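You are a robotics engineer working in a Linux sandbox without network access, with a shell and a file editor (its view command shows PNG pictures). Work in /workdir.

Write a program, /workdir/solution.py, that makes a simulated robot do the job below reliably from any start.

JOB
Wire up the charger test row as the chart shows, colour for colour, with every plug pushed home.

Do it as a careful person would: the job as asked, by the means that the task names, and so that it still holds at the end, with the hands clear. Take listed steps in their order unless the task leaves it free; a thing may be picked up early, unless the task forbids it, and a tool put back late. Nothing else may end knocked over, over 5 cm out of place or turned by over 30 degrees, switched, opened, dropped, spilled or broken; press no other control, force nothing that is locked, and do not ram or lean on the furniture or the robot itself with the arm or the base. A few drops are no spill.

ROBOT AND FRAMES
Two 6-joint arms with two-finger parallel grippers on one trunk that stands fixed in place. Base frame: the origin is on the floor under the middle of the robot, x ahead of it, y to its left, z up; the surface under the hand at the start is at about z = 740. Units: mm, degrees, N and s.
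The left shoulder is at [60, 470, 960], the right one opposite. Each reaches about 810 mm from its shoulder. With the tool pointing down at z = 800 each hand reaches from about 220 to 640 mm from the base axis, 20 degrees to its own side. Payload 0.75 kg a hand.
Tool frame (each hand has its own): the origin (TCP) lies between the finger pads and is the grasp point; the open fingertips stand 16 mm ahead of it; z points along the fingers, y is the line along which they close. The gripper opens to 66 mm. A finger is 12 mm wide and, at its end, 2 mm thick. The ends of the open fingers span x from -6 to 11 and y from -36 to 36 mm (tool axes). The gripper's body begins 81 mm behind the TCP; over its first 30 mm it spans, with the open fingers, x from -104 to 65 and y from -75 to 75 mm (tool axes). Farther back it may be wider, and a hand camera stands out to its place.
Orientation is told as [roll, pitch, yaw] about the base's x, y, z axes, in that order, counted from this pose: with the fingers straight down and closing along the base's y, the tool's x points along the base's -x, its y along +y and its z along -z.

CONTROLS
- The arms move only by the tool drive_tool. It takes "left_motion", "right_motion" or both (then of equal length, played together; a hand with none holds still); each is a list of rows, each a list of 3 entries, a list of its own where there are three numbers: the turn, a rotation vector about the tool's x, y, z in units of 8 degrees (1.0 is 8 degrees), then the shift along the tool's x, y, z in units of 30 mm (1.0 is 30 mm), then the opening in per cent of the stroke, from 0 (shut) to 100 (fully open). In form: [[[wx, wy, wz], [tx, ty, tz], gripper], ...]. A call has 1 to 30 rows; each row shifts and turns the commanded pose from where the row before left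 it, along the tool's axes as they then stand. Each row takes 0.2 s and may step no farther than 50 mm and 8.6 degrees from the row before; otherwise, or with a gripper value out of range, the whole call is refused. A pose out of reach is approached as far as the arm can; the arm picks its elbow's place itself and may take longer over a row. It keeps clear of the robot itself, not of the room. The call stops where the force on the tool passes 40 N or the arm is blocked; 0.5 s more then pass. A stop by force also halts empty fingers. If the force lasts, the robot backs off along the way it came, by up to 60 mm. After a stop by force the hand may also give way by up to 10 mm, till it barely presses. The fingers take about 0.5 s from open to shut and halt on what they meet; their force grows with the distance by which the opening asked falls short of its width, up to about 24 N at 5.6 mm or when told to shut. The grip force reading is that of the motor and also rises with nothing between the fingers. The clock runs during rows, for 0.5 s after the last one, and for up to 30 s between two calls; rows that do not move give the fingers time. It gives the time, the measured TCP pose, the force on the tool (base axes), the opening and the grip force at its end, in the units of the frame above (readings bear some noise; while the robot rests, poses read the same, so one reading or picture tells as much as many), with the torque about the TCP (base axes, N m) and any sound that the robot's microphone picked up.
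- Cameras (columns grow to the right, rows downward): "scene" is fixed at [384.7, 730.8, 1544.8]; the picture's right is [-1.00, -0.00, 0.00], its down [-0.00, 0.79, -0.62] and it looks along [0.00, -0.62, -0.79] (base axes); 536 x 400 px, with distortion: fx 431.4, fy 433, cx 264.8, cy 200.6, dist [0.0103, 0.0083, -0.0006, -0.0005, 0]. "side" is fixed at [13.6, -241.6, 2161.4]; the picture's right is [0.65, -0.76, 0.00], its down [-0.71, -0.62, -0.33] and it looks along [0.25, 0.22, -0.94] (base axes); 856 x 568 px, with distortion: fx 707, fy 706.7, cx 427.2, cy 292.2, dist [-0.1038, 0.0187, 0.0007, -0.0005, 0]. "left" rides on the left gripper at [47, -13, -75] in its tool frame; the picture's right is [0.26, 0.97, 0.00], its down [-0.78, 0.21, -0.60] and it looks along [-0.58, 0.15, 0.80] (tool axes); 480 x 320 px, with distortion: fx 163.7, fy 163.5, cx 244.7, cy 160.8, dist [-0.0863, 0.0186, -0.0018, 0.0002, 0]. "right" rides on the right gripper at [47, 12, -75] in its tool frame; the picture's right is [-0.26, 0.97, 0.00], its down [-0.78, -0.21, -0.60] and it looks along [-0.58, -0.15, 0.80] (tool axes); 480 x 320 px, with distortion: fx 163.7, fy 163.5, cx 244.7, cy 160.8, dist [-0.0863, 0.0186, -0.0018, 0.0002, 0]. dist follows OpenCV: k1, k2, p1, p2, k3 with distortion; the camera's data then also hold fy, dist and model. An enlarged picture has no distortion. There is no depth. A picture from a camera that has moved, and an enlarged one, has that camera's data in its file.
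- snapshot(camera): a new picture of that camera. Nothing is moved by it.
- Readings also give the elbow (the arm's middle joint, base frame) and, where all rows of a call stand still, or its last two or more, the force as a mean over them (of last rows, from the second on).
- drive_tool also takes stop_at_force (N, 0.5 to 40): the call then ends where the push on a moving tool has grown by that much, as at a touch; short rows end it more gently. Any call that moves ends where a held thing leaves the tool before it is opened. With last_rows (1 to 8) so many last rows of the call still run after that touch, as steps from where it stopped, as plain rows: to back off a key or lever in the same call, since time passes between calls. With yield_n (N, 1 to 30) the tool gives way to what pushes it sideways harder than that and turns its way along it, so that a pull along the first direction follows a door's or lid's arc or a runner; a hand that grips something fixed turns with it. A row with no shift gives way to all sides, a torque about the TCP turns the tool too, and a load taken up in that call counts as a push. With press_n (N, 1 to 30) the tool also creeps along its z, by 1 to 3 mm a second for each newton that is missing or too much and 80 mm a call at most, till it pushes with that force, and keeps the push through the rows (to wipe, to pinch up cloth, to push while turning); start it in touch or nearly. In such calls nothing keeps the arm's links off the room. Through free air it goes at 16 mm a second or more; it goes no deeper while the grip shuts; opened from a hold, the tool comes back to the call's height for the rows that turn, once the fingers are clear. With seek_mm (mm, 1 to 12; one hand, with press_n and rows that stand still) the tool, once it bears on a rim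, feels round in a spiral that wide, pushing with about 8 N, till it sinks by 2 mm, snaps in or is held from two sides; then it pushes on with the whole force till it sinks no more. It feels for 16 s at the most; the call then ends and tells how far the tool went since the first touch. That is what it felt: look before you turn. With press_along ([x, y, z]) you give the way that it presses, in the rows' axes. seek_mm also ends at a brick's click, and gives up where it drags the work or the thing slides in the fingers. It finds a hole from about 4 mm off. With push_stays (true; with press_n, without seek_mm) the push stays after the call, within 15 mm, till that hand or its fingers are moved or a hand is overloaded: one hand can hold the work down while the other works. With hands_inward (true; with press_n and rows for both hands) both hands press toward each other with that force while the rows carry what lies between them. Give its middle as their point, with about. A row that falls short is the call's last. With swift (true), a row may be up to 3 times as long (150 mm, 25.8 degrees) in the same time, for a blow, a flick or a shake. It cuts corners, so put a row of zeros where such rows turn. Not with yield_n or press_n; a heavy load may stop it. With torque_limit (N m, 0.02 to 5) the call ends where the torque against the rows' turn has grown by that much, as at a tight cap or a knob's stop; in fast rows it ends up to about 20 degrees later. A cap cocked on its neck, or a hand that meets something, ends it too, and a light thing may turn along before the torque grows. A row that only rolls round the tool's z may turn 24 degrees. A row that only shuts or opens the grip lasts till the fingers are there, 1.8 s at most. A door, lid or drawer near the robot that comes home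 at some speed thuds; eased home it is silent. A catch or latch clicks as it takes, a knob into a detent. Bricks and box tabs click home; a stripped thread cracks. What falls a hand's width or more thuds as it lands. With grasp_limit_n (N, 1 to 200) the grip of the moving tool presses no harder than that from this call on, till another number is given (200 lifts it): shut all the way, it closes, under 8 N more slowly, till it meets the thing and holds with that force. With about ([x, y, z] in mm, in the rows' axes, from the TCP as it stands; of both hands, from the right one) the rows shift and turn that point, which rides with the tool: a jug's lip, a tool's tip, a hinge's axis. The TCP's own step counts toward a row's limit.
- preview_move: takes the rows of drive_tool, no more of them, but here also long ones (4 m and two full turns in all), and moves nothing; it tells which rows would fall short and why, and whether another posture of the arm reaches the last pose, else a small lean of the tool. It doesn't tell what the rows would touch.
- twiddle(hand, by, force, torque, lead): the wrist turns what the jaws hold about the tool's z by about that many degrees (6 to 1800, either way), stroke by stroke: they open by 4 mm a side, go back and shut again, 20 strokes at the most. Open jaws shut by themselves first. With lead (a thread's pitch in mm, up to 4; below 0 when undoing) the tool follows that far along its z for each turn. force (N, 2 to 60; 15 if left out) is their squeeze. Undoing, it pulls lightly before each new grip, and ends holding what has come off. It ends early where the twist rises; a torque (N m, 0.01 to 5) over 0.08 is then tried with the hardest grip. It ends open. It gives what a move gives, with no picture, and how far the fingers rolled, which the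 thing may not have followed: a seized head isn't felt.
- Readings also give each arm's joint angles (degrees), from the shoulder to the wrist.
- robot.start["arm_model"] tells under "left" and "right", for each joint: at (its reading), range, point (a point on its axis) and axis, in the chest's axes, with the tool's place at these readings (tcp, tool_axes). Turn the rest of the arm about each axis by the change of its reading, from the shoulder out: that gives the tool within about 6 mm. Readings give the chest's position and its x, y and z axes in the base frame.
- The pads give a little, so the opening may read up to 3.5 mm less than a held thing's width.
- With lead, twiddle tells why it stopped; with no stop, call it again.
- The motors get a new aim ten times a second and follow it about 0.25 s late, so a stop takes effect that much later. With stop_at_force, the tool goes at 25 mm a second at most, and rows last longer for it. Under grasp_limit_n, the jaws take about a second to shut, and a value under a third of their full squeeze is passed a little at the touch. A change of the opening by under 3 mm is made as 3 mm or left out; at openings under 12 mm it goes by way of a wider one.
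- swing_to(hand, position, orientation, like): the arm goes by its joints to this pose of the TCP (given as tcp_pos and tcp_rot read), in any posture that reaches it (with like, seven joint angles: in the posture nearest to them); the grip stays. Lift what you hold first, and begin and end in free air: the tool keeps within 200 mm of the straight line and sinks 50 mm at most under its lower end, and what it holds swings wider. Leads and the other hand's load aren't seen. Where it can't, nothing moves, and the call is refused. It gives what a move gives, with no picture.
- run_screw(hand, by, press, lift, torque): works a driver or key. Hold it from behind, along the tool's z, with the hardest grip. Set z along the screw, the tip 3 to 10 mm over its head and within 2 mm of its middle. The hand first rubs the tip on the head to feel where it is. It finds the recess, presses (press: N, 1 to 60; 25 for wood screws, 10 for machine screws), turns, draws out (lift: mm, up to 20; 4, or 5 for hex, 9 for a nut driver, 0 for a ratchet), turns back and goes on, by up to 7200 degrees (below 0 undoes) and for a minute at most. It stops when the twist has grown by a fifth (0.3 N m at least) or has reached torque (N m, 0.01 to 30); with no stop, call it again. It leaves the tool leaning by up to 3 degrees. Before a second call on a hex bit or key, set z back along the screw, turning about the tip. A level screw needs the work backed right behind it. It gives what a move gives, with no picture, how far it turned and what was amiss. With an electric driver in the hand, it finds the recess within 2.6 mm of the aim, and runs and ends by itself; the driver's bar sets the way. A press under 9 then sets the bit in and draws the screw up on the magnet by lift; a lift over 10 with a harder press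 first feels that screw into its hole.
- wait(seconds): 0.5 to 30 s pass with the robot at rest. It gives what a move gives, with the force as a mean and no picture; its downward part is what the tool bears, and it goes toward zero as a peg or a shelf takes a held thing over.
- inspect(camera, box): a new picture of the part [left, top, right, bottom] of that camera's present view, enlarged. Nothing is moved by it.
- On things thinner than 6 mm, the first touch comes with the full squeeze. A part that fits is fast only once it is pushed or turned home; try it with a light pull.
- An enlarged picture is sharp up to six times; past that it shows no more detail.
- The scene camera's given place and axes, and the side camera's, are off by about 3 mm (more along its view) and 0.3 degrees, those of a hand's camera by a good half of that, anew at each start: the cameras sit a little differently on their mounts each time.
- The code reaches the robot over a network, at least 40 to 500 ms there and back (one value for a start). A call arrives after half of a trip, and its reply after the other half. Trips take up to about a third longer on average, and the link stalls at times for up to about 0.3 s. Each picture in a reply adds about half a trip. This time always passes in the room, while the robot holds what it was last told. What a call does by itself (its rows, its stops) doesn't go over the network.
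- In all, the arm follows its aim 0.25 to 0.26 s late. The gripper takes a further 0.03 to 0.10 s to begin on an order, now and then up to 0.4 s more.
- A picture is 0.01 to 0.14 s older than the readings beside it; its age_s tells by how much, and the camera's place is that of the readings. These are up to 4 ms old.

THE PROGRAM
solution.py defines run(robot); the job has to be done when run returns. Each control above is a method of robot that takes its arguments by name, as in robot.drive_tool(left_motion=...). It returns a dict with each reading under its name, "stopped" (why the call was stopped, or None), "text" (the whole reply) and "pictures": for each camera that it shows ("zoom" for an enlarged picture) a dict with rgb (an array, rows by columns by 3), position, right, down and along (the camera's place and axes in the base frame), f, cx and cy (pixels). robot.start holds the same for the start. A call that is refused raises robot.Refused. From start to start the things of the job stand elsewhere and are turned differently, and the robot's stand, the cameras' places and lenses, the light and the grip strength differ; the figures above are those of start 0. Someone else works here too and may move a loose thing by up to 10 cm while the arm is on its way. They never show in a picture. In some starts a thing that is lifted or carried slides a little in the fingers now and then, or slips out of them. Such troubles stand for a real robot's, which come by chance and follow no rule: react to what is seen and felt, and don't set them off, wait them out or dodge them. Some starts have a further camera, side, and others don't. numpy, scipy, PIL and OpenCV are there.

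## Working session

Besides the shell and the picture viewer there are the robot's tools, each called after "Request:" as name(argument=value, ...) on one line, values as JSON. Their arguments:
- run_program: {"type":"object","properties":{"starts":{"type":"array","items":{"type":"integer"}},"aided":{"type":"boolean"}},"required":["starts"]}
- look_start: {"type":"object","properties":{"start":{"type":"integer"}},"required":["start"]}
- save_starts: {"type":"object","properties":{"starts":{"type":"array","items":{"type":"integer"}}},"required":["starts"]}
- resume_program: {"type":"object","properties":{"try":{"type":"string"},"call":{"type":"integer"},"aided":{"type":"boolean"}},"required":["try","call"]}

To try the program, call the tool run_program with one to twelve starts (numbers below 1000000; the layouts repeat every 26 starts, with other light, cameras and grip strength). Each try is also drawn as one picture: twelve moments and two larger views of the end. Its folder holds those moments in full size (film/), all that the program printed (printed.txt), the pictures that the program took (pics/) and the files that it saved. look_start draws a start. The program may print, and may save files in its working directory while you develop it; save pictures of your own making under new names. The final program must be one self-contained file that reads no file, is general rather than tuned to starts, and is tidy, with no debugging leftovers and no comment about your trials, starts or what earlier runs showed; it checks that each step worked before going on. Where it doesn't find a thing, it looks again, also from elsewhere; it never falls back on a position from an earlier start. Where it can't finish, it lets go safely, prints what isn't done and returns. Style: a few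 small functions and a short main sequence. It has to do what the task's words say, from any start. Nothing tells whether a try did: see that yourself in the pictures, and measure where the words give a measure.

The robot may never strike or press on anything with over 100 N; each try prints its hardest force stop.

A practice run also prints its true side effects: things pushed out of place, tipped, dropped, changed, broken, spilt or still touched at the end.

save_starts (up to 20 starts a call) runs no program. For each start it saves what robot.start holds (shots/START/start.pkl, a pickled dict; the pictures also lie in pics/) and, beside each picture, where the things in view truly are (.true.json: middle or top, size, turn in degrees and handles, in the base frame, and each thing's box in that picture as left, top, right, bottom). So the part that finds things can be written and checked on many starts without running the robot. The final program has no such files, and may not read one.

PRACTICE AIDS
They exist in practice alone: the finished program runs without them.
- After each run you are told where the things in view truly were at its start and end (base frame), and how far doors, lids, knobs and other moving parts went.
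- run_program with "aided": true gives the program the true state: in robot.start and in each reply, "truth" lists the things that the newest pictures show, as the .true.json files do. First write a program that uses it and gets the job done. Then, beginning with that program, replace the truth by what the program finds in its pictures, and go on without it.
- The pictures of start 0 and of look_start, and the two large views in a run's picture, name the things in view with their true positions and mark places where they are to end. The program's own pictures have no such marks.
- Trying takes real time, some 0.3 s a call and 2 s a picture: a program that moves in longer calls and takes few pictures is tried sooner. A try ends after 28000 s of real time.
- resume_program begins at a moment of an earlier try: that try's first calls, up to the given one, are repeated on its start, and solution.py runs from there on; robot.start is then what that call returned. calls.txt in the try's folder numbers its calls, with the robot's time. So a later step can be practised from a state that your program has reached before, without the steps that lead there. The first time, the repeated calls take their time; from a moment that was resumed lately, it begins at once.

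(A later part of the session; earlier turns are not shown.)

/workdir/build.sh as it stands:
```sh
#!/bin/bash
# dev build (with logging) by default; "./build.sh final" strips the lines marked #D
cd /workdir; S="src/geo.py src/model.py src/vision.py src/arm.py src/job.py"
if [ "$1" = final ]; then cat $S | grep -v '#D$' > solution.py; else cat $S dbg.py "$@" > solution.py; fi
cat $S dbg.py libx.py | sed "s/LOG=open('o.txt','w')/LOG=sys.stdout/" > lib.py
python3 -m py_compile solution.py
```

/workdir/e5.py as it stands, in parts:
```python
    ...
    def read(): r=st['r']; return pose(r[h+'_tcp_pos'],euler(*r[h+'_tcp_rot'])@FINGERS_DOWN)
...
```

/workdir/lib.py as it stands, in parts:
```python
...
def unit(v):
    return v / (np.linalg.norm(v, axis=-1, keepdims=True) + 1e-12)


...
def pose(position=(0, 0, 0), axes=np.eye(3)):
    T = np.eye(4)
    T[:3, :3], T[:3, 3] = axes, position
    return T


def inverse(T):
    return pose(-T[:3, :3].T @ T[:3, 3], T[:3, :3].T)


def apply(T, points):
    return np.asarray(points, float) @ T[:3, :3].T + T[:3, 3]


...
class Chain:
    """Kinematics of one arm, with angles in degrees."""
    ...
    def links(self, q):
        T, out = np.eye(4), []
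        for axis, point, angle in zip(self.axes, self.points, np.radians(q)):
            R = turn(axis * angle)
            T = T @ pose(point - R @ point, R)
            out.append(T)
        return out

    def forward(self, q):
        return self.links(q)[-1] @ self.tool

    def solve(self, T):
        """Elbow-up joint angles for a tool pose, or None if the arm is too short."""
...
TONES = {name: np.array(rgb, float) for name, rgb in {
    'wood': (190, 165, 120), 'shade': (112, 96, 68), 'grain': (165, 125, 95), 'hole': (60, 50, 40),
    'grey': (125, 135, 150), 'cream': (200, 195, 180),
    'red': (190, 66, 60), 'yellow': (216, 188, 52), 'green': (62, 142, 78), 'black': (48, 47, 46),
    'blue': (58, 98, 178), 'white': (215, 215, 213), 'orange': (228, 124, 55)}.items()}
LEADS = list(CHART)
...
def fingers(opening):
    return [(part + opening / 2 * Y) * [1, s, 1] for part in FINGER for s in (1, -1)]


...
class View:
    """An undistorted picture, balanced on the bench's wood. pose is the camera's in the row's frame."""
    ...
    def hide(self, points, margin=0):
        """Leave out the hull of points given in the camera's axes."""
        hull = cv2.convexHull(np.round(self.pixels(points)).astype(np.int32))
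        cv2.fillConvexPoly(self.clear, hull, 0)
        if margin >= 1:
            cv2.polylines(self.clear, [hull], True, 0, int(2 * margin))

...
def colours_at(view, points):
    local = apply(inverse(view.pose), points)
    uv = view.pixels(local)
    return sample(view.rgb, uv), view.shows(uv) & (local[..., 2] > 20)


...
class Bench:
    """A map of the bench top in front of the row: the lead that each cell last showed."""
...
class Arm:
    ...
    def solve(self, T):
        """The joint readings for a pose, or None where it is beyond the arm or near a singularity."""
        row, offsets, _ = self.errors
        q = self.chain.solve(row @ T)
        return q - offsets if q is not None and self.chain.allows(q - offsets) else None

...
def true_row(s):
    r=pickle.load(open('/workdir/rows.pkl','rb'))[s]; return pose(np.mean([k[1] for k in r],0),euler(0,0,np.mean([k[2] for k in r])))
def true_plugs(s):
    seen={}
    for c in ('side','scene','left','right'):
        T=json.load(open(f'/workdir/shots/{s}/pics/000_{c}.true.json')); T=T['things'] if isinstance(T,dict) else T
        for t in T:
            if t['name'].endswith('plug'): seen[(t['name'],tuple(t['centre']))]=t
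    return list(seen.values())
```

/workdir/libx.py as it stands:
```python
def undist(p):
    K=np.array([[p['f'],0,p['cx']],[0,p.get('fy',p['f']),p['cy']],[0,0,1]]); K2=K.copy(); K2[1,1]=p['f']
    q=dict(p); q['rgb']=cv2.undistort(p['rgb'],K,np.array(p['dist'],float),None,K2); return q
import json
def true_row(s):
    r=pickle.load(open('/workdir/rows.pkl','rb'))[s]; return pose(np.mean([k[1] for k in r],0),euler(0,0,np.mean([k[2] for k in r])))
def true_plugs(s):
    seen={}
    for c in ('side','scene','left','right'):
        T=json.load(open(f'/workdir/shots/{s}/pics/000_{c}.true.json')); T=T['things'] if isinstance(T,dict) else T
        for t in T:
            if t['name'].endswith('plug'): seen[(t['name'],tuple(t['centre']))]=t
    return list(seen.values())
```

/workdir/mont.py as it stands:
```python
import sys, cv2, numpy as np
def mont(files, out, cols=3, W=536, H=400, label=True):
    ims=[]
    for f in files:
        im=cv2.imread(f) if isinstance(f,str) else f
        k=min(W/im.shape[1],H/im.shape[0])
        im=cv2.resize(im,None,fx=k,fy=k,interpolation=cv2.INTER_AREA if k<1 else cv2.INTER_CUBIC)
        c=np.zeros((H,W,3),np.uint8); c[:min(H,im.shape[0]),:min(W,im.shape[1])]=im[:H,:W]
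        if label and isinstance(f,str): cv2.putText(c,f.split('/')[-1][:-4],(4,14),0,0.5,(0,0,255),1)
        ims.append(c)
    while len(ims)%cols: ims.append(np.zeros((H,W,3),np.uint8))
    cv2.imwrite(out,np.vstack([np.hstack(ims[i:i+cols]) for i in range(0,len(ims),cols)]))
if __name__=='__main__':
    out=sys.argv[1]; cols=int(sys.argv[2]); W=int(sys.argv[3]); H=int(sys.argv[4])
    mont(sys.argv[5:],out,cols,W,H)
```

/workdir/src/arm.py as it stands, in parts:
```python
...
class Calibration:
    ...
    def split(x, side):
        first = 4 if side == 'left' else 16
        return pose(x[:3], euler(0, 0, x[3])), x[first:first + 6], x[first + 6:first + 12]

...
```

```bash
cd /workdir; for d in runs/01[5-9]* runs/020*; do echo $d; cut -c1-150 $d/o.txt | grep -v '^    \[d...\]$'; done
```

```text
runs/015_start27
row [(0.7717128396034241, '[475.9 -19.  740. ] [ 0.   0.  -6.5]'), (1.189775824546814, '[477.8 -24.2 740. ] [ 0.   0.  -6.5]')]
cal left (144, 0.97) [ 0.21  0.05  0.22 -1.45  0.31 -2.97] [480.1 -28.1 740. ] [ 0.   0.  -6.1]
cal left (276, 0.74) [ 0.3   0.14  0.38 -1.68 -0.23 -2.72] [480.9 -28.3 739.9] [ 0.   0.  -5.9]
cal left (386, 0.81) [ 0.44 -0.37  1.42 -1.91 -0.46 -2.07] [478.4 -23.6 739.1] [ 0.   0.  -5.8]
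cal left (170, 0.95) [ 0.46 -0.47  1.44 -2.07 -0.35 -1.86] [477.3 -22.4 739.5] [ 0.   0.  -5.8]
cal right (143, 0.81) [ 0.43 -0.35 -0.15  1.25 -0.76 -3.08] [479.  -21.4 739.2] [ 0.   0.  -5.6]
cal right (207, 0.67) [ 0.14 -0.13  0.2   1.57 -1.64 -4.15] [480.2 -19.8 738.6] [ 0.   0.  -5.5]
cal right (357, 0.73) [-0.06  0.03  0.04  1.93 -1.89 -4.79] [481.4 -18.8 738. ] [ 0.   0.  -5.3]
cal right (163, 0.96) [-0.03  0.21 -0.09  1.96 -1.86 -4.88] [481.5 -19.4 738. ] [ 0.   0.  -5.2]
    [d009] map {'red': 2, 'yellow': 2, 'green': 2, 'black': 9, 'blue': 3, 'white': 0, 'orange': 2}
real 28.975900411605835
runs/015_start29
row [(0.7881705164909363, '[535.7 -68.6 740. ] [ 0.   0.  -6.5]'), (1.0270453691482544, '[526.8 -80.2 740. ] [ 0.   0.  -6.5]')]
cal left (147, 0.76) [-0.38 -0.18 -0.03  2.58  1.2   1.94] [524.1 -85.7 739.5] [ 0.   0.  -6.6]
cal left (272, 0.76) [-0.37 -0.01 -0.05  2.41  1.42  2.37] [522.4 -84.1 739.7] [ 0.   0.  -6.6]
cal left (386, 0.8) [-0.37  0.07  0.    2.4   1.3   2.48] [521.7 -83.9 739.1] [ 0.   0.  -6.6]
cal left (170, 0.97) [-0.38  0.05 -0.03  2.29  1.38  2.55] [521.1 -82.4 739.4] [ 0.   0.  -6.6]
cal right (141, 0.94) [-0.11 -0.16  0.32  0.25  0.59  0.18] [525.1 -79.2 739.2] [ 0.   0.  -6.2]
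cal right (272, 0.7) [ 0.2   0.1   0.19 -0.46  0.33  1.01] [526.4 -78.9 739.1] [ 0.  0. -6.]
cal right (332, 0.68) [-0.05  0.48 -0.34 -0.2   0.2   0.3 ] [528.3 -76.7 739. ] [ 0.   0.  -5.9]
cal right (158, 0.95) [-0.11  0.56 -0.33 -0.05  0.09  0.03] [529.  -76.  738.9] [ 0.   0.  -5.8]
    [d009] map {'red': 2, 'yellow': 2, 'green': 2, 'black': 10, 'blue': 3, 'white': 0, 'orange': 1}
real 25.75144648551941
runs/015_start33
row [(1.1974791288375854, '[525.7  20.6 740. ] [ 0.   0.  -6.5]')]
cal left (147, 0.9) [-0.12  0.13  0.08  1.59 -0.02  0.16] [522.3  17.8 740.2] [ 0.   0.  -6.3]
cal left (225, 0.69) [-0.2   0.31 -0.27  0.75 -0.06  0.75] [524.   21.5 740.6] [ 0.   0.  -6.8]
cal left (374, 0.78) [-0.05  0.22 -0.26  0.97  0.38  0.99] [524.4  22.  740.3] [ 0.   0.  -6.6]
cal left (161, 0.91) [-0.05  0.33 -0.32  1.01  0.32  0.87] [525.5  21.9 740.2] [ 0.   0.  -6.6]
cal right (143, 0.99) [ 0.49 -0.1   0.16 -1.46  1.35 -3.72] [525.6  21.7 739.9] [ 0.   0.  -6.6]
cal right (240, 0.75) [ 0.6   0.15 -0.28 -1.93  1.87 -3.2 ] [526.5  21.3 739.8] [ 0.   0.  -6.5]
cal right (358, 0.75) [ 0.44  0.18 -0.18 -1.77  1.65 -3.51] [527.1  21.5 739.2] [ 0.   0.  -6.3]
cal right (161, 0.96) [ 0.44  0.3  -0.23 -1.72  1.63 -3.62] [527.1  21.2 739.1] [ 0.   0.  -6.3]
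    [d009] map {'red': 1, 'yellow': 2, 'green': 2, 'black': 9, 'blue': 3, 'white': 0, 'orange': 1}
real 25.187846422195435
runs/015_start37
row [(1.203406572341919, '[478.  21. 740.] [ 0.   0.  -6.5]')]
cal left (144, 0.9) [ 0.55 -0.28 -0.21  0.43 -1.04 -4.72] [484.8  21.4 739.9] [ 0.  0. -6.]
cal left (263, 0.72) [ 0.56 -0.08 -0.19  0.09 -1.38 -4.52] [485.5  21.9 740. ] [ 0.  0. -6.]
cal left (328, 0.68) [ 0.4   0.48 -0.7   0.38 -1.75 -5.1 ] [486.2  19.6 739.3] [ 0.   0.  -6.2]
cal left (166, 0.94) [ 0.37  0.54 -0.69  0.44 -1.83 -5.3 ] [485.8  20.2 739.3] [ 0.   0.  -6.3]
cal right (146, 0.9) [-0.2  -0.32 -0.31  0.48 -0.24  1.16] [486.5  21.  739. ] [ 0.   0.  -6.2]
cal right (218, 0.68) [ 0.14 -0.03 -0.02  0.1  -0.93  2.  ] [486.6  21.6 738.7] [ 0.   0.  -6.3]
cal right (307, 0.62) [-0.35 -0.   -0.12 -0.04 -1.34  1.36] [488.   23.7 739.1] [ 0.   0.  -6.1]
cal right (161, 0.96) [-0.38  0.1  -0.21  0.04 -1.31  1.22] [487.9  23.3 739.1] [ 0.   0.  -6.1]
    [d009] map {'red': 2, 'yellow': 2, 'green': 2, 'black': 8, 'blue': 2, 'white': 0, 'orange': 2}
real 24.43086266517639
runs/015_start40
row [(1.0815690755844116, '[576.9  72.7 740. ] [ 0.   0.  -6.5]')]
cal left (145, 0.86) [ 0.08 -0.14 -0.12 -0.93 -0.44 -0.5 ] [579.9  73.4 739.9] [ 0.   0.  -6.6]
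cal left (187, 0.67) [ 0.51  0.03 -0.28 -1.71 -0.52  1.29] [583.2  74.5 740.3] [ 0.   0.  -6.1]
cal left (358, 0.76) [ 0.48  0.14 -0.11 -1.92 -1.1   1.4 ] [582.8  75.1 739.5] [ 0.   0.  -6.1]
cal left (166, 0.95) [ 0.47  0.22 -0.18 -1.89 -1.14  1.32] [583.3  75.5 739.5] [ 0.   0.  -6.2]
cal right (140, 0.95) [ 0.09  0.28  0.03 -1.63  0.25 -1.17] [580.6  72.5 739.7] [ 0.   0.  -6.6]
cal right (240, 0.85) [ 0.4   0.51 -0.55 -2.39  1.24  0.25] [580.3  70.2 739.8] [ 0.   0.  -6.5]
cal right (382, 0.82) [ 0.38  0.48 -0.32 -2.45  1.2   0.41] [580.2  69.2 739.1] [ 0.   0.  -6.5]
cal right (163, 0.97) [ 0.36  0.51 -0.36 -2.39  1.21  0.32] [580.2  69.1 739.1] [ 0.   0.  -6.5]
    [d009] map {'red': 2, 'yellow': 2, 'green': 2, 'black': 11, 'blue': 3, 'white': 0, 'orange': 2}
real 24.315407752990723
runs/015_start46
row [(1.3980801105499268, '[ 533.9 -128.8  740. ] [ 0.   0.  -6.5]')]
cal left (146, 0.9) [ 0.08 -0.04 -0.14 -0.18 -0.73 -1.12] [ 532.9 -128.8  740.1] [ 0.   0.  -6.3]
cal left (263, 0.74) [ 0.17  0.11 -0.23 -0.63 -0.6  -0.38] [ 532.8 -126.5  740.2] [ 0.   0.  -6.3]
cal left (392, 0.81) [ 0.19  0.15 -0.17 -0.53 -0.64 -0.31] [ 532.3 -126.2  739.7] [ 0.   0.  -6.2]
cal left (176, 0.98) [ 0.18  0.19 -0.17 -0.57 -0.67 -0.36] [ 532.3 -125.4  739.7] [ 0.   0.  -6.3]
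cal right (143, 0.89) [ 0.3  -0.1   0.05 -0.72 -0.9  -2.14] [ 533.5 -124.7  739.8] [ 0.   0.  -6.2]
cal right (259, 0.73) [ 0.4   0.07 -0.13 -1.01 -0.84 -1.83] [ 534.3 -124.6  739.9] [ 0.   0.  -6.1]
cal right (376, 0.76) [ 0.38  0.32 -0.37 -0.66 -1.02 -2.2 ] [ 534.9 -124.1  739.7] [ 0.  0. -6.]
cal right (163, 0.97) [ 0.34  0.41 -0.35 -0.55 -1.13 -2.42] [ 535.4 -123.8  739.5] [ 0.   0.  -5.9]
    [d009] map {'red': 2, 'yellow': 2, 'green': 2, 'black': 6, 'blue': 3, 'white': 0, 'orange': 2}
real 28.40013599395752
runs/020*cut: 'runs/020*/o.txt': No such file or directory
```

```bash
cd /workdir && cat >> libx.py <<'EOF'
def load_views(run):
    R=pickle.load(open(f'{run}/rec.pkl','rb')); out=[]
    for v in R['views']:
        p=json.load(open(f"{run}/pics/{v['n']:03d}_zoom.json")); p['rgb']=cv2.imread(f"{run}/pics/{v['n']:03d}_zoom.png")[:,:,::-1]
        V=View(p,v['gains'],False); V.pose=v['pose']; V.rec=v
        for part in fingers(v['opening']): V.hide(apply(inverse(v['camera']),part),V.f/160)
        out.append(V)
    return out
EOF
./build.sh; cat > t2.py <<'EOF'
from lib import *
import glob
ims=[]
for run in sorted(glob.glob('runs/015*')):
    im=np.zeros(Bench.POINTS.shape,np.float32)
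    for V in load_views(run):
        rgb,seen=colours_at(V,Bench.POINTS); seen&=unit(V.pose[:3,3]-Bench.POINTS)[...,2]>0.55
        im[seen]=rgb[seen]
    ims.append(np.clip(im[:260,:,::-1],0,255).astype(np.uint8))
cv2.imwrite('/tmp/m.png',np.vstack([np.hstack(ims[i:i+2]) for i in (0,2,4)]))
EOF
python3 t2.py; python3 mont.py /tmp/s.png 4 480 320 runs/015_start33/d00[1-8]*.jpg
```

```text
Traceback (most recent call last):
  File "/workdir/t2.py", line 6, in <module>
    for V in load_views(run):
             ~~~~~~~~~~^^^^^
  File "/workdir/lib.py", line 1339, in load_views
    p=json.load(open(f"{run}/pics/{v['n']:03d}_zoom.json")); p['rgb']=cv2.imread(f"{run}/pics/{v['n']:03d}_zoom.png")[:,:,::-1]
                ~~~~^^^^^^^^^^^^^^^^^^^^^^^^^^^^^^^^^^^^^^
FileNotFoundError: [Errno 2] No such file or directory: 'runs/015_start27/pics/024_zoom.json'
```

View /tmp/m.png

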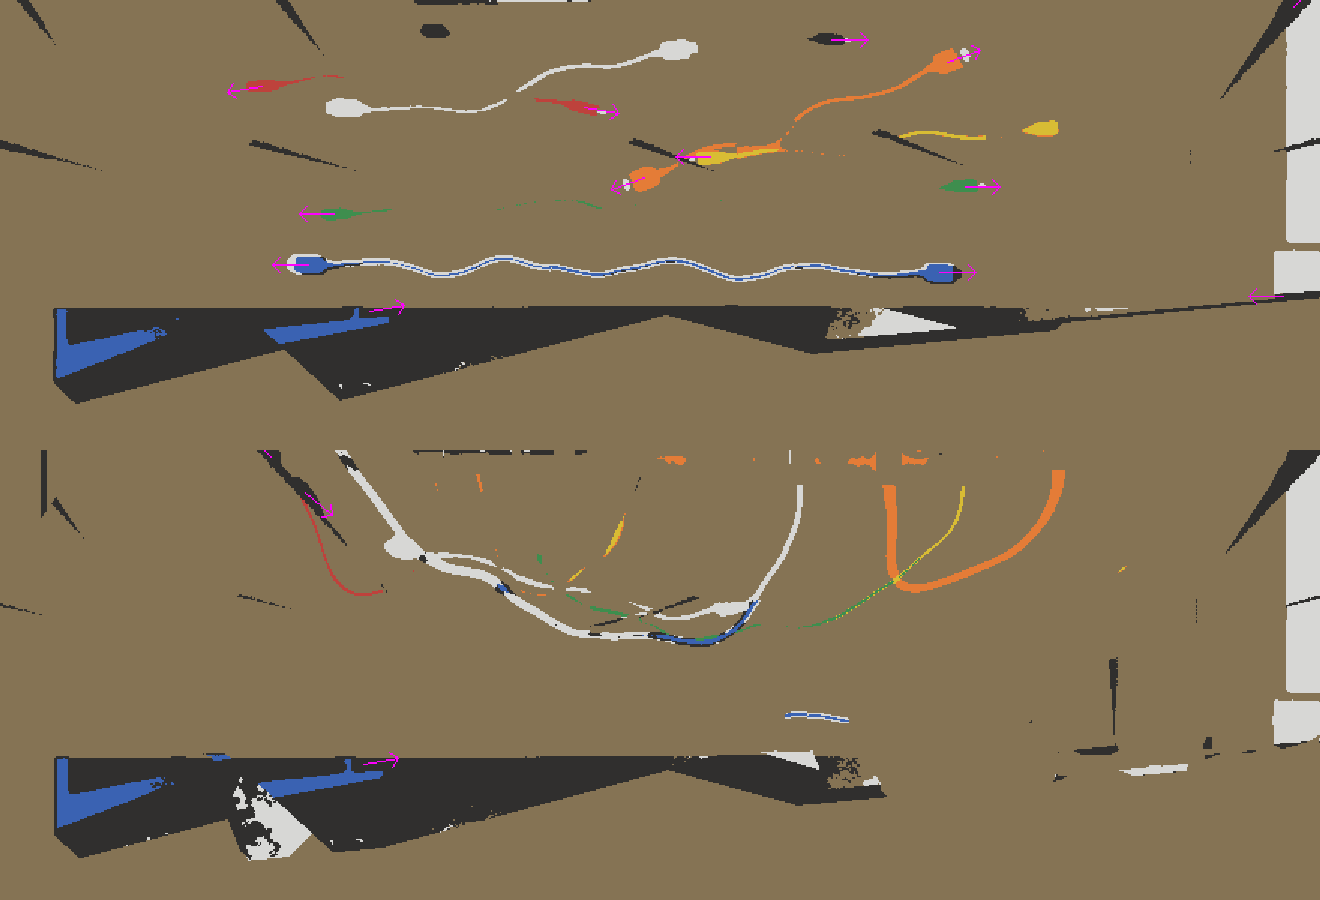

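```bash
cd /workdir && ls runs/015_start27/pics | grep png | tr '\n' ' '; grep inspect runs/015_start27/calls.txt | tr '\n' ';'; python3 -c "
import pickle; R=pickle.load(open('runs/015_start27/rec.pkl','rb')); print([v['n'] for v in R['views']], R['n'])"
```

```text
000_left.png 000_right.png 000_scene.png 000_side.png 001_zoom.png 002_zoom.png 008_zoom.png 010_zoom.png 013_zoom.png 016_zoom.png 020_zoom.png 022_zoom.png 025_zoom.png 028_zoom.png 032_zoom.png 034_zoom.png 037_zoom.png 039_zoom.png 043_zoom.png 046_zoom.png 048_zoom.png 051_zoom.png 1 0.2 s inspect;2 1.1 s inspect;6 11.5 s inspect;8 14.7 s inspect;10 19.0 s inspect;12 25.3 s inspect;15 32.3 s inspect;17 35.5 s inspect;19 40.2 s inspect;21 46.7 s inspect;24 53.0 s inspect;26 56.0 s inspect;28 59.6 s inspect;30 62.6 s inspect;33 69.4 s inspect;35 72.3 s inspect;37 76.0 s inspect;39 78.9 s inspect;[24, 26, 28, 30, 33, 35, 37, 39] 39
```

```bash
cd /workdir && python3 - <<'EOF'
s=open('libx.py').read()
s=s.replace("""out=[]
    for v in R['views']:
        p=json.load(open(f"{run}/pics/{v['n']:03d}_zoom.json")); p['rgb']=cv2.imread(f"{run}/pics/{v['n']:03d}_zoom.png")[:,:,::-1]""",
"""out=[]
    import glob
    names=sorted(glob.glob(run+'/pics/*_zoom.png'),key=lambda f:int(f.split('/')[-1].split('_')[0]))
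    calls=[int(l.split()[0]) for l in open(run+'/calls.txt') if l.strip().endswith('inspect')]
    for v in R['views']:
        f=names[calls.index(v['n'])]
        p=json.load(open(f[:-3]+'json')); p['rgb']=cv2.imread(f)[:,:,::-1]""")
open('libx.py','w').write(s)
EOF
./build.sh; python3 t2.py
```

```text
(no output)
```

View /tmp/m.png

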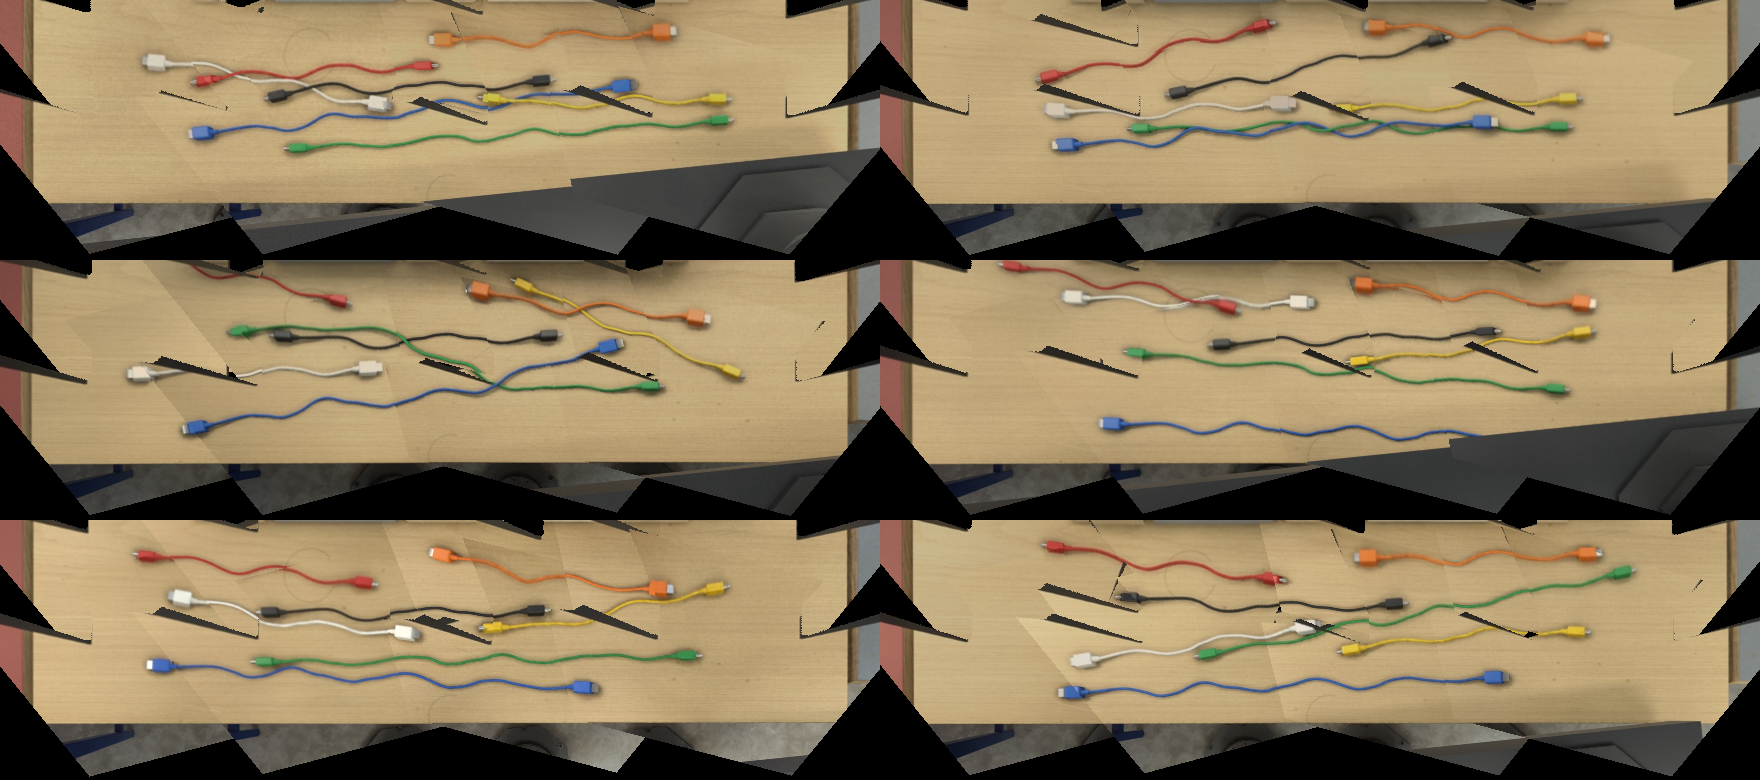

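View /tmp/s.png

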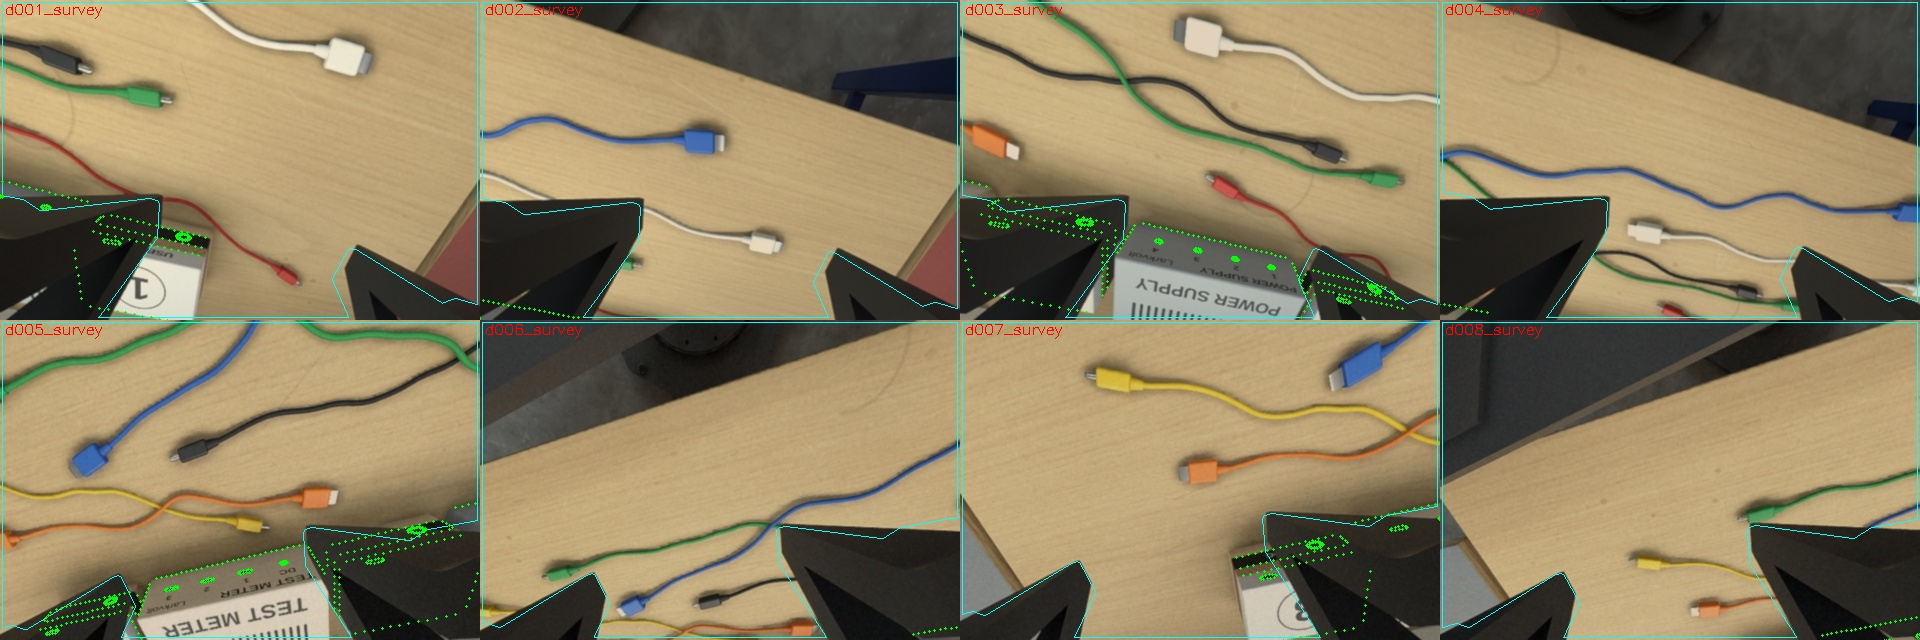

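```bash
cd /workdir && cat > t3.py <<'EOF'
from lib import *
import glob
def classify(rgb, seen):
    ratio = rgb / TONES['wood']
    light = ratio.mean(2)
    woody = seen & (np.ptp(ratio, axis=2) < 0.2 * light) & (light > 0.45)
    level = cv2.medianBlur(np.uint8(np.clip(100 * np.where(woody, light, np.median(light[woody])), 0, 255)), 21) / 100
    change = ratio[seen] / level[seen, None] - 1
    best = np.full(len(change), np.inf); label = np.full(len(change), Bench.BARE)
    for k, c in enumerate(LEADS):
        A = np.transpose([TONES[c] / TONES['wood'] - 1, -np.ones(3)])
        share, shade = np.linalg.solve(A.T @ A + np.diag([0, 0.25]), A.T @ change.T)
        share = np.clip(share, 0, 1.15); shade = ((share[:,None]*A[:,0]-change).sum(1))/3.25
        cost = ((change - np.c_[share, shade] @ A.T) ** 2).sum(1) + np.where(shade>0,0.25,1) * shade ** 2
        label = np.where(cost < best, np.where(share > 0.45, k, Bench.BARE), label); best = np.minimum(best, cost)
    return label
ims=[]
pal=np.array([TONES[c][::-1] for c in LEADS]+[TONES['wood'][::-1]*0.7],np.uint8)
for run in sorted(glob.glob('runs/015*')):
    im=np.full(Bench.POINTS.shape[:2],Bench.BARE)
    for V in load_views(run):
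        V.clear=cv2.erode(V.clear,np.ones((25,25)),borderValue=1)
        rgb,seen=colours_at(V,Bench.POINTS); seen&=unit(V.pose[:3,3]-Bench.POINTS)[...,2]>0.55
        im[seen]=classify(rgb,seen)
    ims.append(pal[im[:260]])
cv2.imwrite('/tmp/m.png',np.vstack([np.hstack(ims[i:i+2]) for i in (0,2,4)]))
EOF
python3 t3.py
```

```text
(no output)
```

View /tmp/m.png

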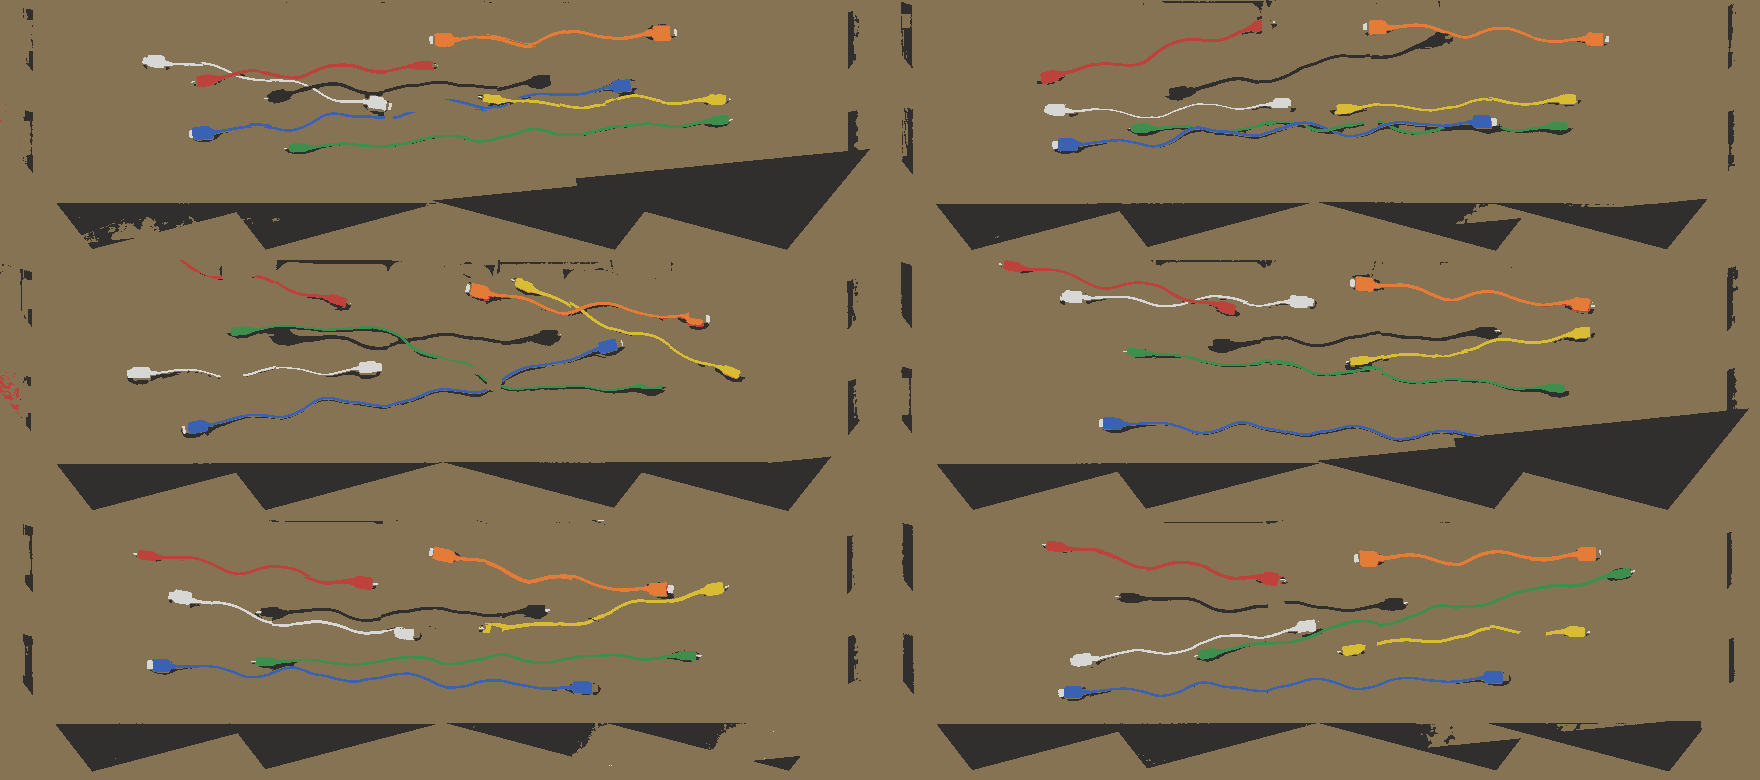

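```bash
cd /workdir && cat > t4.py <<'EOF'
from lib import *
import glob
P=[]
for s in range(26):
    row=true_row(s)
    for t in true_plugs(s): P.append(np.r_[apply(inverse(row),t['centre']),t['centre'][0],s])
P=np.array(P); print(len(P),P.min(0),P.max(0)); print(P[P[:,0]>-25]); print(P[P[:,3]<235]); print(P[abs(P[:,1])>480]); print(P[P[:,2]>8])
st=pickle.load(open('shots/1/start.pkl','rb'))
def wrench_torque(ch,q,F,M):
    L=[np.eye(4)]+ch.links(q); p=ch.forward(q)[:3,3]; out=[]
    for i in range(6):
        a=L[i][:3,:3]@ch.axes[i]; o=apply(L[i],ch.points[i]); out.append(a@(np.cross((p-o)/1000,F)+M))
    return np.array(out)
if __name__=='__main__':
  for run in sorted(glob.glob(sys.argv[1])):
    R=pickle.load(open(run+'/rec.pkl','rb'))
    for side in ('left','right'):
        ch=Chain(st,side); D=[d for d in R['drives'] if d[0]==side and d[1] is not None]
        E=np.array([d[1]-d[2] for d in D]); T=np.array([-wrench_torque(ch,d[2],np.array(d[3]),np.array(d[4])) for d in D])
        print(run,side,len(D),'k',np.array([np.polyfit(np.radians(E[:,i]),T[:,i],1)[0] for i in range(6)]).round(0),'corr',np.array([np.corrcoef(E[:,i],T[:,i])[0,1] for i in range(6)]),'|T|',abs(T).mean(0))
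EOF
python3 t4.py 'runs/015*'
```

```text
260 [-279.86 -456.03    6.    182.      0.  ] [ 29.82 481.56  10.   610.    25.  ]
[[ -14.61 -226.59    6.    493.      0.  ]
 [  -6.71  475.36    6.    524.      6.  ]
 [  29.82  458.86    6.    610.      7.  ]
 [  -5.48  459.86    6.    519.     11.  ]
 [  -6.07  481.56    6.    526.     16.  ]
 [ -17.3   120.25    6.    519.     17.  ]
 [ -21.27  378.16    6.    546.     19.  ]
 [ -18.73 -440.06    6.    463.     19.  ]]
[[-256.22 -370.87    6.    190.      2.  ]
 [-250.96 -210.44    6.    212.      2.  ]
 [-268.32 -314.47    6.    230.      4.  ]
 [-279.86 -314.41    6.    224.      5.  ]
 [-246.57 -361.3     6.    198.      6.  ]
 [-258.99 -356.38    6.    186.     10.  ]
 [-245.94 -260.49    6.    209.     10.  ]
 [-262.44 -319.27    6.    182.     11.  ]
 [-249.5  -189.03    6.    210.     15.  ]
 [-254.05 -335.36    6.    192.     21.  ]
 [-268.51 -282.06    6.    229.     25.  ]]
[[ -6.07 481.56   6.   526.    16.  ]]
[[-184.93 -248.25   10.    319.      3.  ]
 [ -28.96   55.73    9.    458.      6.  ]
 [ -59.14  237.57   10.    447.      6.  ]
 [-130.95  246.21    9.    423.      8.  ]]
runs/015_start27 left 11 k [  8.  21. 228.   7.  16.   1.] corr [0.1  0.19 0.65 0.52 0.05 0.27] |T| [0.28 1.08 3.04 0.11 1.77 0.03]
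runs/015_start27 right 10 k [ 52. -15. 302.   7. -16.   3.] corr [ 0.4  -0.28  0.87  0.29 -0.07  0.52] |T| [0.5  0.71 3.65 0.21 2.05 0.04]
runs/015_start29 left 11 k [-13. -20. 276.   9. 164.  -1.] corr [-0.14 -0.22  0.57  0.43  0.35 -0.3 ] |T| [0.42 1.06 4.41 0.18 2.67 0.03]
runs/015_start29 right 10 k [ 31.  25. 448.   6.   7.   3.] corr [0.22 0.38 0.86 0.31 0.03 0.44] |T| [0.44 0.75 3.11 0.18 1.72 0.05]
runs/015_start33 left 11 k [172. -53. 466.  -1. -73.  -1.] corr [ 0.71 -0.7   0.93 -0.03 -0.16 -0.19] |T| [0.43 0.94 4.14 0.22 2.19 0.03]
runs/015_start33 right 10 k [  32.   -5.  437.   13. -122.   -1.] corr [ 0.21 -0.07  0.84  0.52 -0.17 -0.2 ] |T| [0.54 0.96 3.26 0.17 2.11 0.02]
runs/015_start37 left 11 k [ 40.  -4. 350. -10.  31.  -0.] corr [ 0.19 -0.05  0.79 -0.35  0.08 -0.01] |T| [0.42 0.93 3.44 0.17 1.79 0.04]
runs/015_start37 right 10 k [ 57. -19. 413.   3.  61.   1.] corr [ 0.4  -0.33  0.91  0.12  0.19  0.1 ] |T| [0.43 0.7  3.94 0.18 2.27 0.05]
runs/015_start40 left 11 k [  89.  -21.  404.   -2. -220.   -5.] corr [ 0.53 -0.5   0.88 -0.12 -0.47 -0.42] |T| [0.46 0.57 4.1  0.18 2.56 0.04]
runs/015_start40 right 10 k [-55. -29. 257.   1.   5.   1.] corr [-0.62 -0.56  0.73  0.07  0.02  0.48] |T| [0.44 0.83 4.1  0.2  2.68 0.02]
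runs/015_start46 left 11 k [-34.  -7. 272.   3. -31.  -2.] corr [-0.38 -0.09  0.65  0.22 -0.07 -0.52] |T| [0.42 1.09 4.12 0.14 2.65 0.03]
runs/015_start46 right 10 k [  47.   24.  401.    0. -199.    0.] corr [ 0.34  0.26  0.82  0.01 -0.65  0.01] |T| [0.51 0.78 2.98 0.2  1.58 0.04]
```

```bash
cd /workdir && python3 - <<'EOF'
s=open('t3.py').read()
a=s.index("    best = np.full"); b=s.index("ims=[]")
s=s[:a]+'''    costs = []
    for c in LEADS:
        tone = TONES[c] / TONES['wood'] - 1
        rest = change[:, None] - np.array([[0.7], [0.85], [1.0]]) * tone
        costs.append((3 * rest.var(2) + 0.2 * rest.mean(2) ** 2).min(1))
    return np.argmin(costs + [3 * change.var(1) + 0.03 * change.mean(1) ** 2], axis=0)
'''+s[b:]
open('t3.py','w').write(s)
EOF
python3 t3.py
```

```text
(no output)
```

View /tmp/m.png

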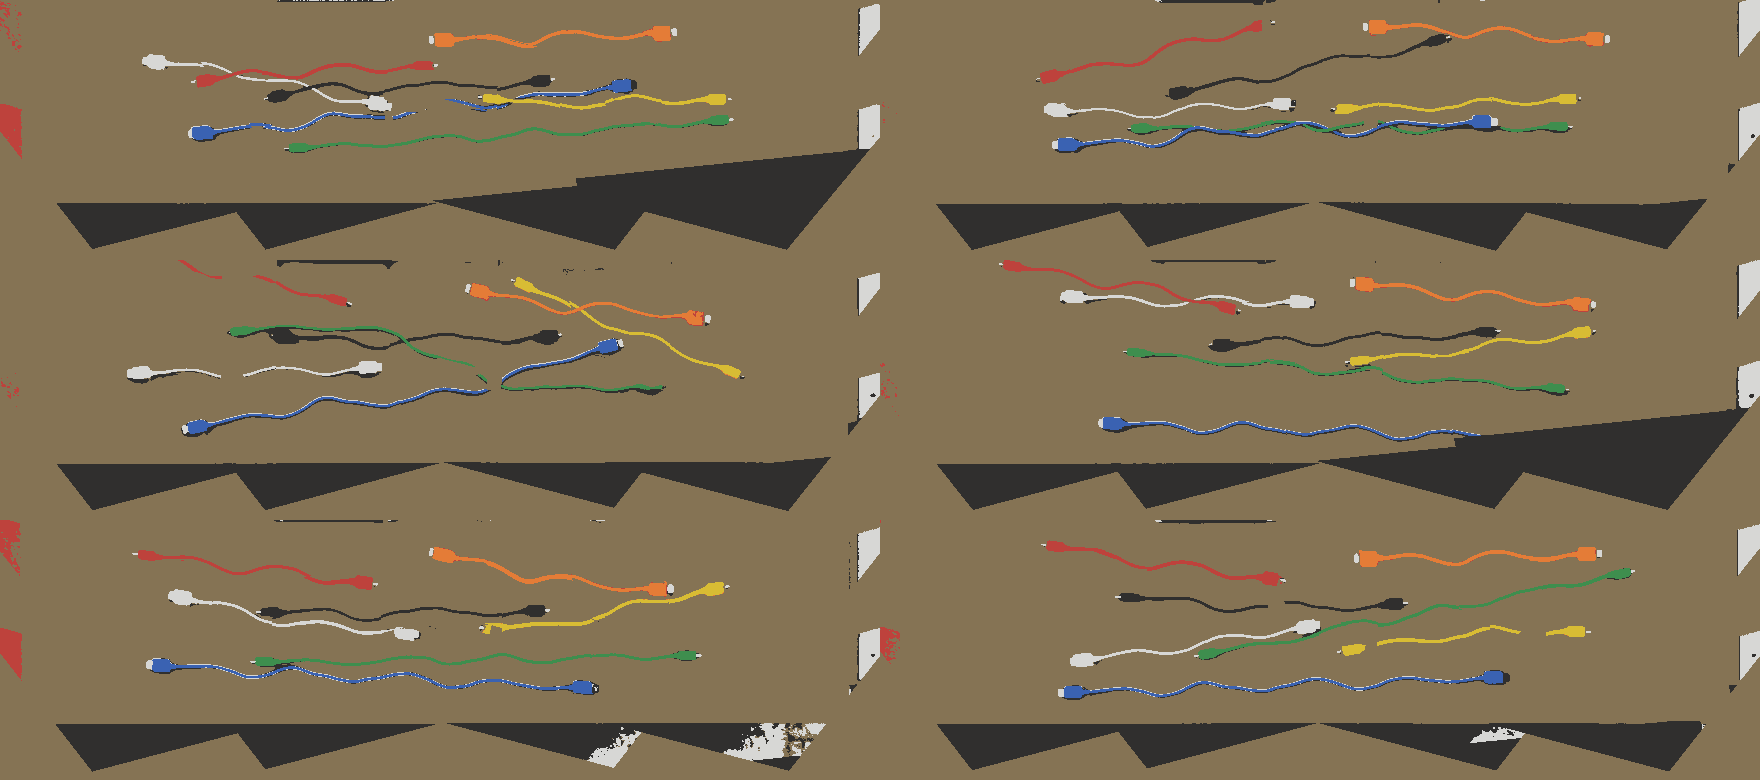

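```bash
cd /workdir && python3 - <<'EOF'
s=open('t3.py').read()
a=s.index("    costs = []"); b=s.index("ims=[]")
s=s[:a]+'''    mixes = [(k if share > (0.7 if c == 'black' else 0.4) else Bench.BARE, share * (TONES[c] / TONES['wood'] - 1))
             for k, c in enumerate(LEADS) for share in (0, 0.15, 0.33, 0.5, 0.65, 0.8, 1)]
    labels, tones = (np.array(column) for column in zip(*mixes))
    weigh = lambda v: v - 0.7 * v.mean(1, keepdims=True)
    from scipy.spatial import cKDTree
    return labels[cKDTree(weigh(tones)).query(weigh(change))[1]]
'''+s[b:]
s=s.replace("ims.append(pal[im[:260]])","ims.append(cv2.resize(pal[im[:170,120:760]],None,fx=1.5,fy=1.5,interpolation=0))")
open('t3.py','w').write(s)
EOF
time python3 t3.py
```

```text
real	0m2.982s
user	0m3.097s
sys	0m0.204s
```

View /tmp/m.png

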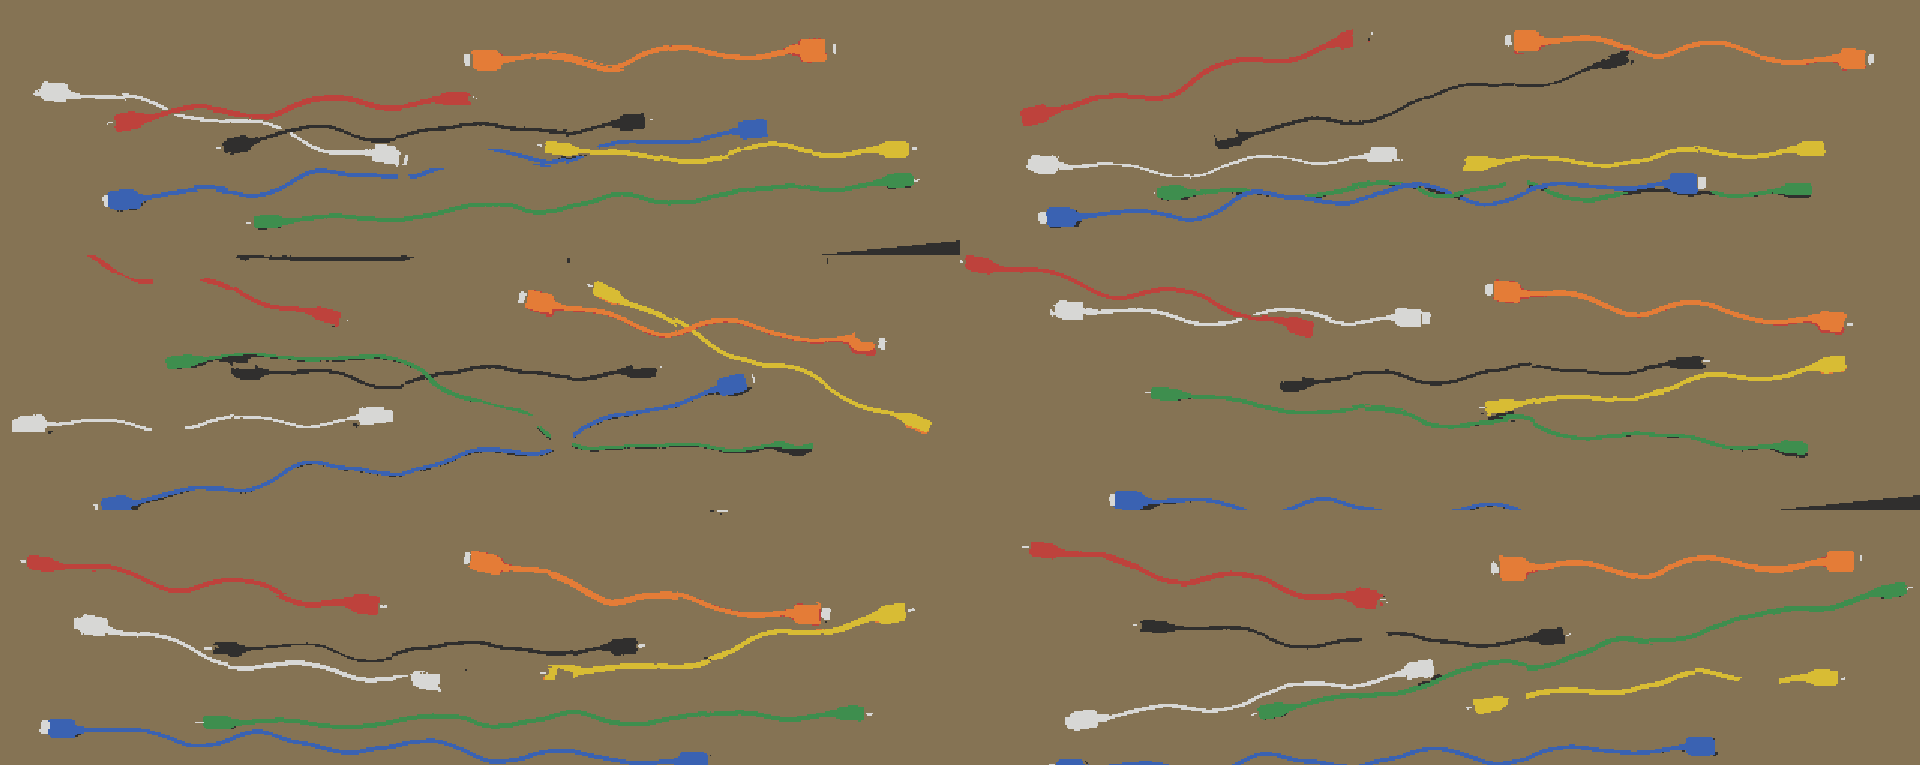

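```bash
cd /workdir && python3 - <<'EOF'
s=open('t3.py').read()
a=s.index("    mixes = "); b=s.index("    labels, tones")
s=s[:a]+'''    mixes = [(Bench.BARE, np.full(3, s - 1)) for s in (0.6, 0.8, 1, 1.1)]
    for k, c in enumerate(LEADS):
        for tone in (TONES[c], 0.7 * TONES[c], 0.75 * TONES[c] + 0.25 * TONES['white'] + 10):
            if c == 'white' and tone[0] < 200: continue
            mixes += [(k if share > (0.7 if c == 'black' else 0.4) else Bench.BARE, share * (tone / TONES['wood'] - 1)) for share in (0.15, 0.33, 0.5, 0.65, 0.8, 1)]
'''+s[b:]
open('t3.py','w').write(s)
EOF
python3 t3.py; python3 -c "
import cv2,numpy as np
a=cv2.imread('/tmp/m.png'); import subprocess; subprocess.run(['python3','t2.py']); b=cv2.imread('/tmp/m.png')
c=cv2.resize(b[260:430,120:760],None,fx=1.5,fy=1.5,interpolation=2); d=cv2.resize(b[0:170,1000:1640],None,fx=1.5,fy=1.5,interpolation=2)
cv2.imwrite('/tmp/m.png',np.vstack([a,np.hstack([c,d])]))"
```

```text
(no output)
```

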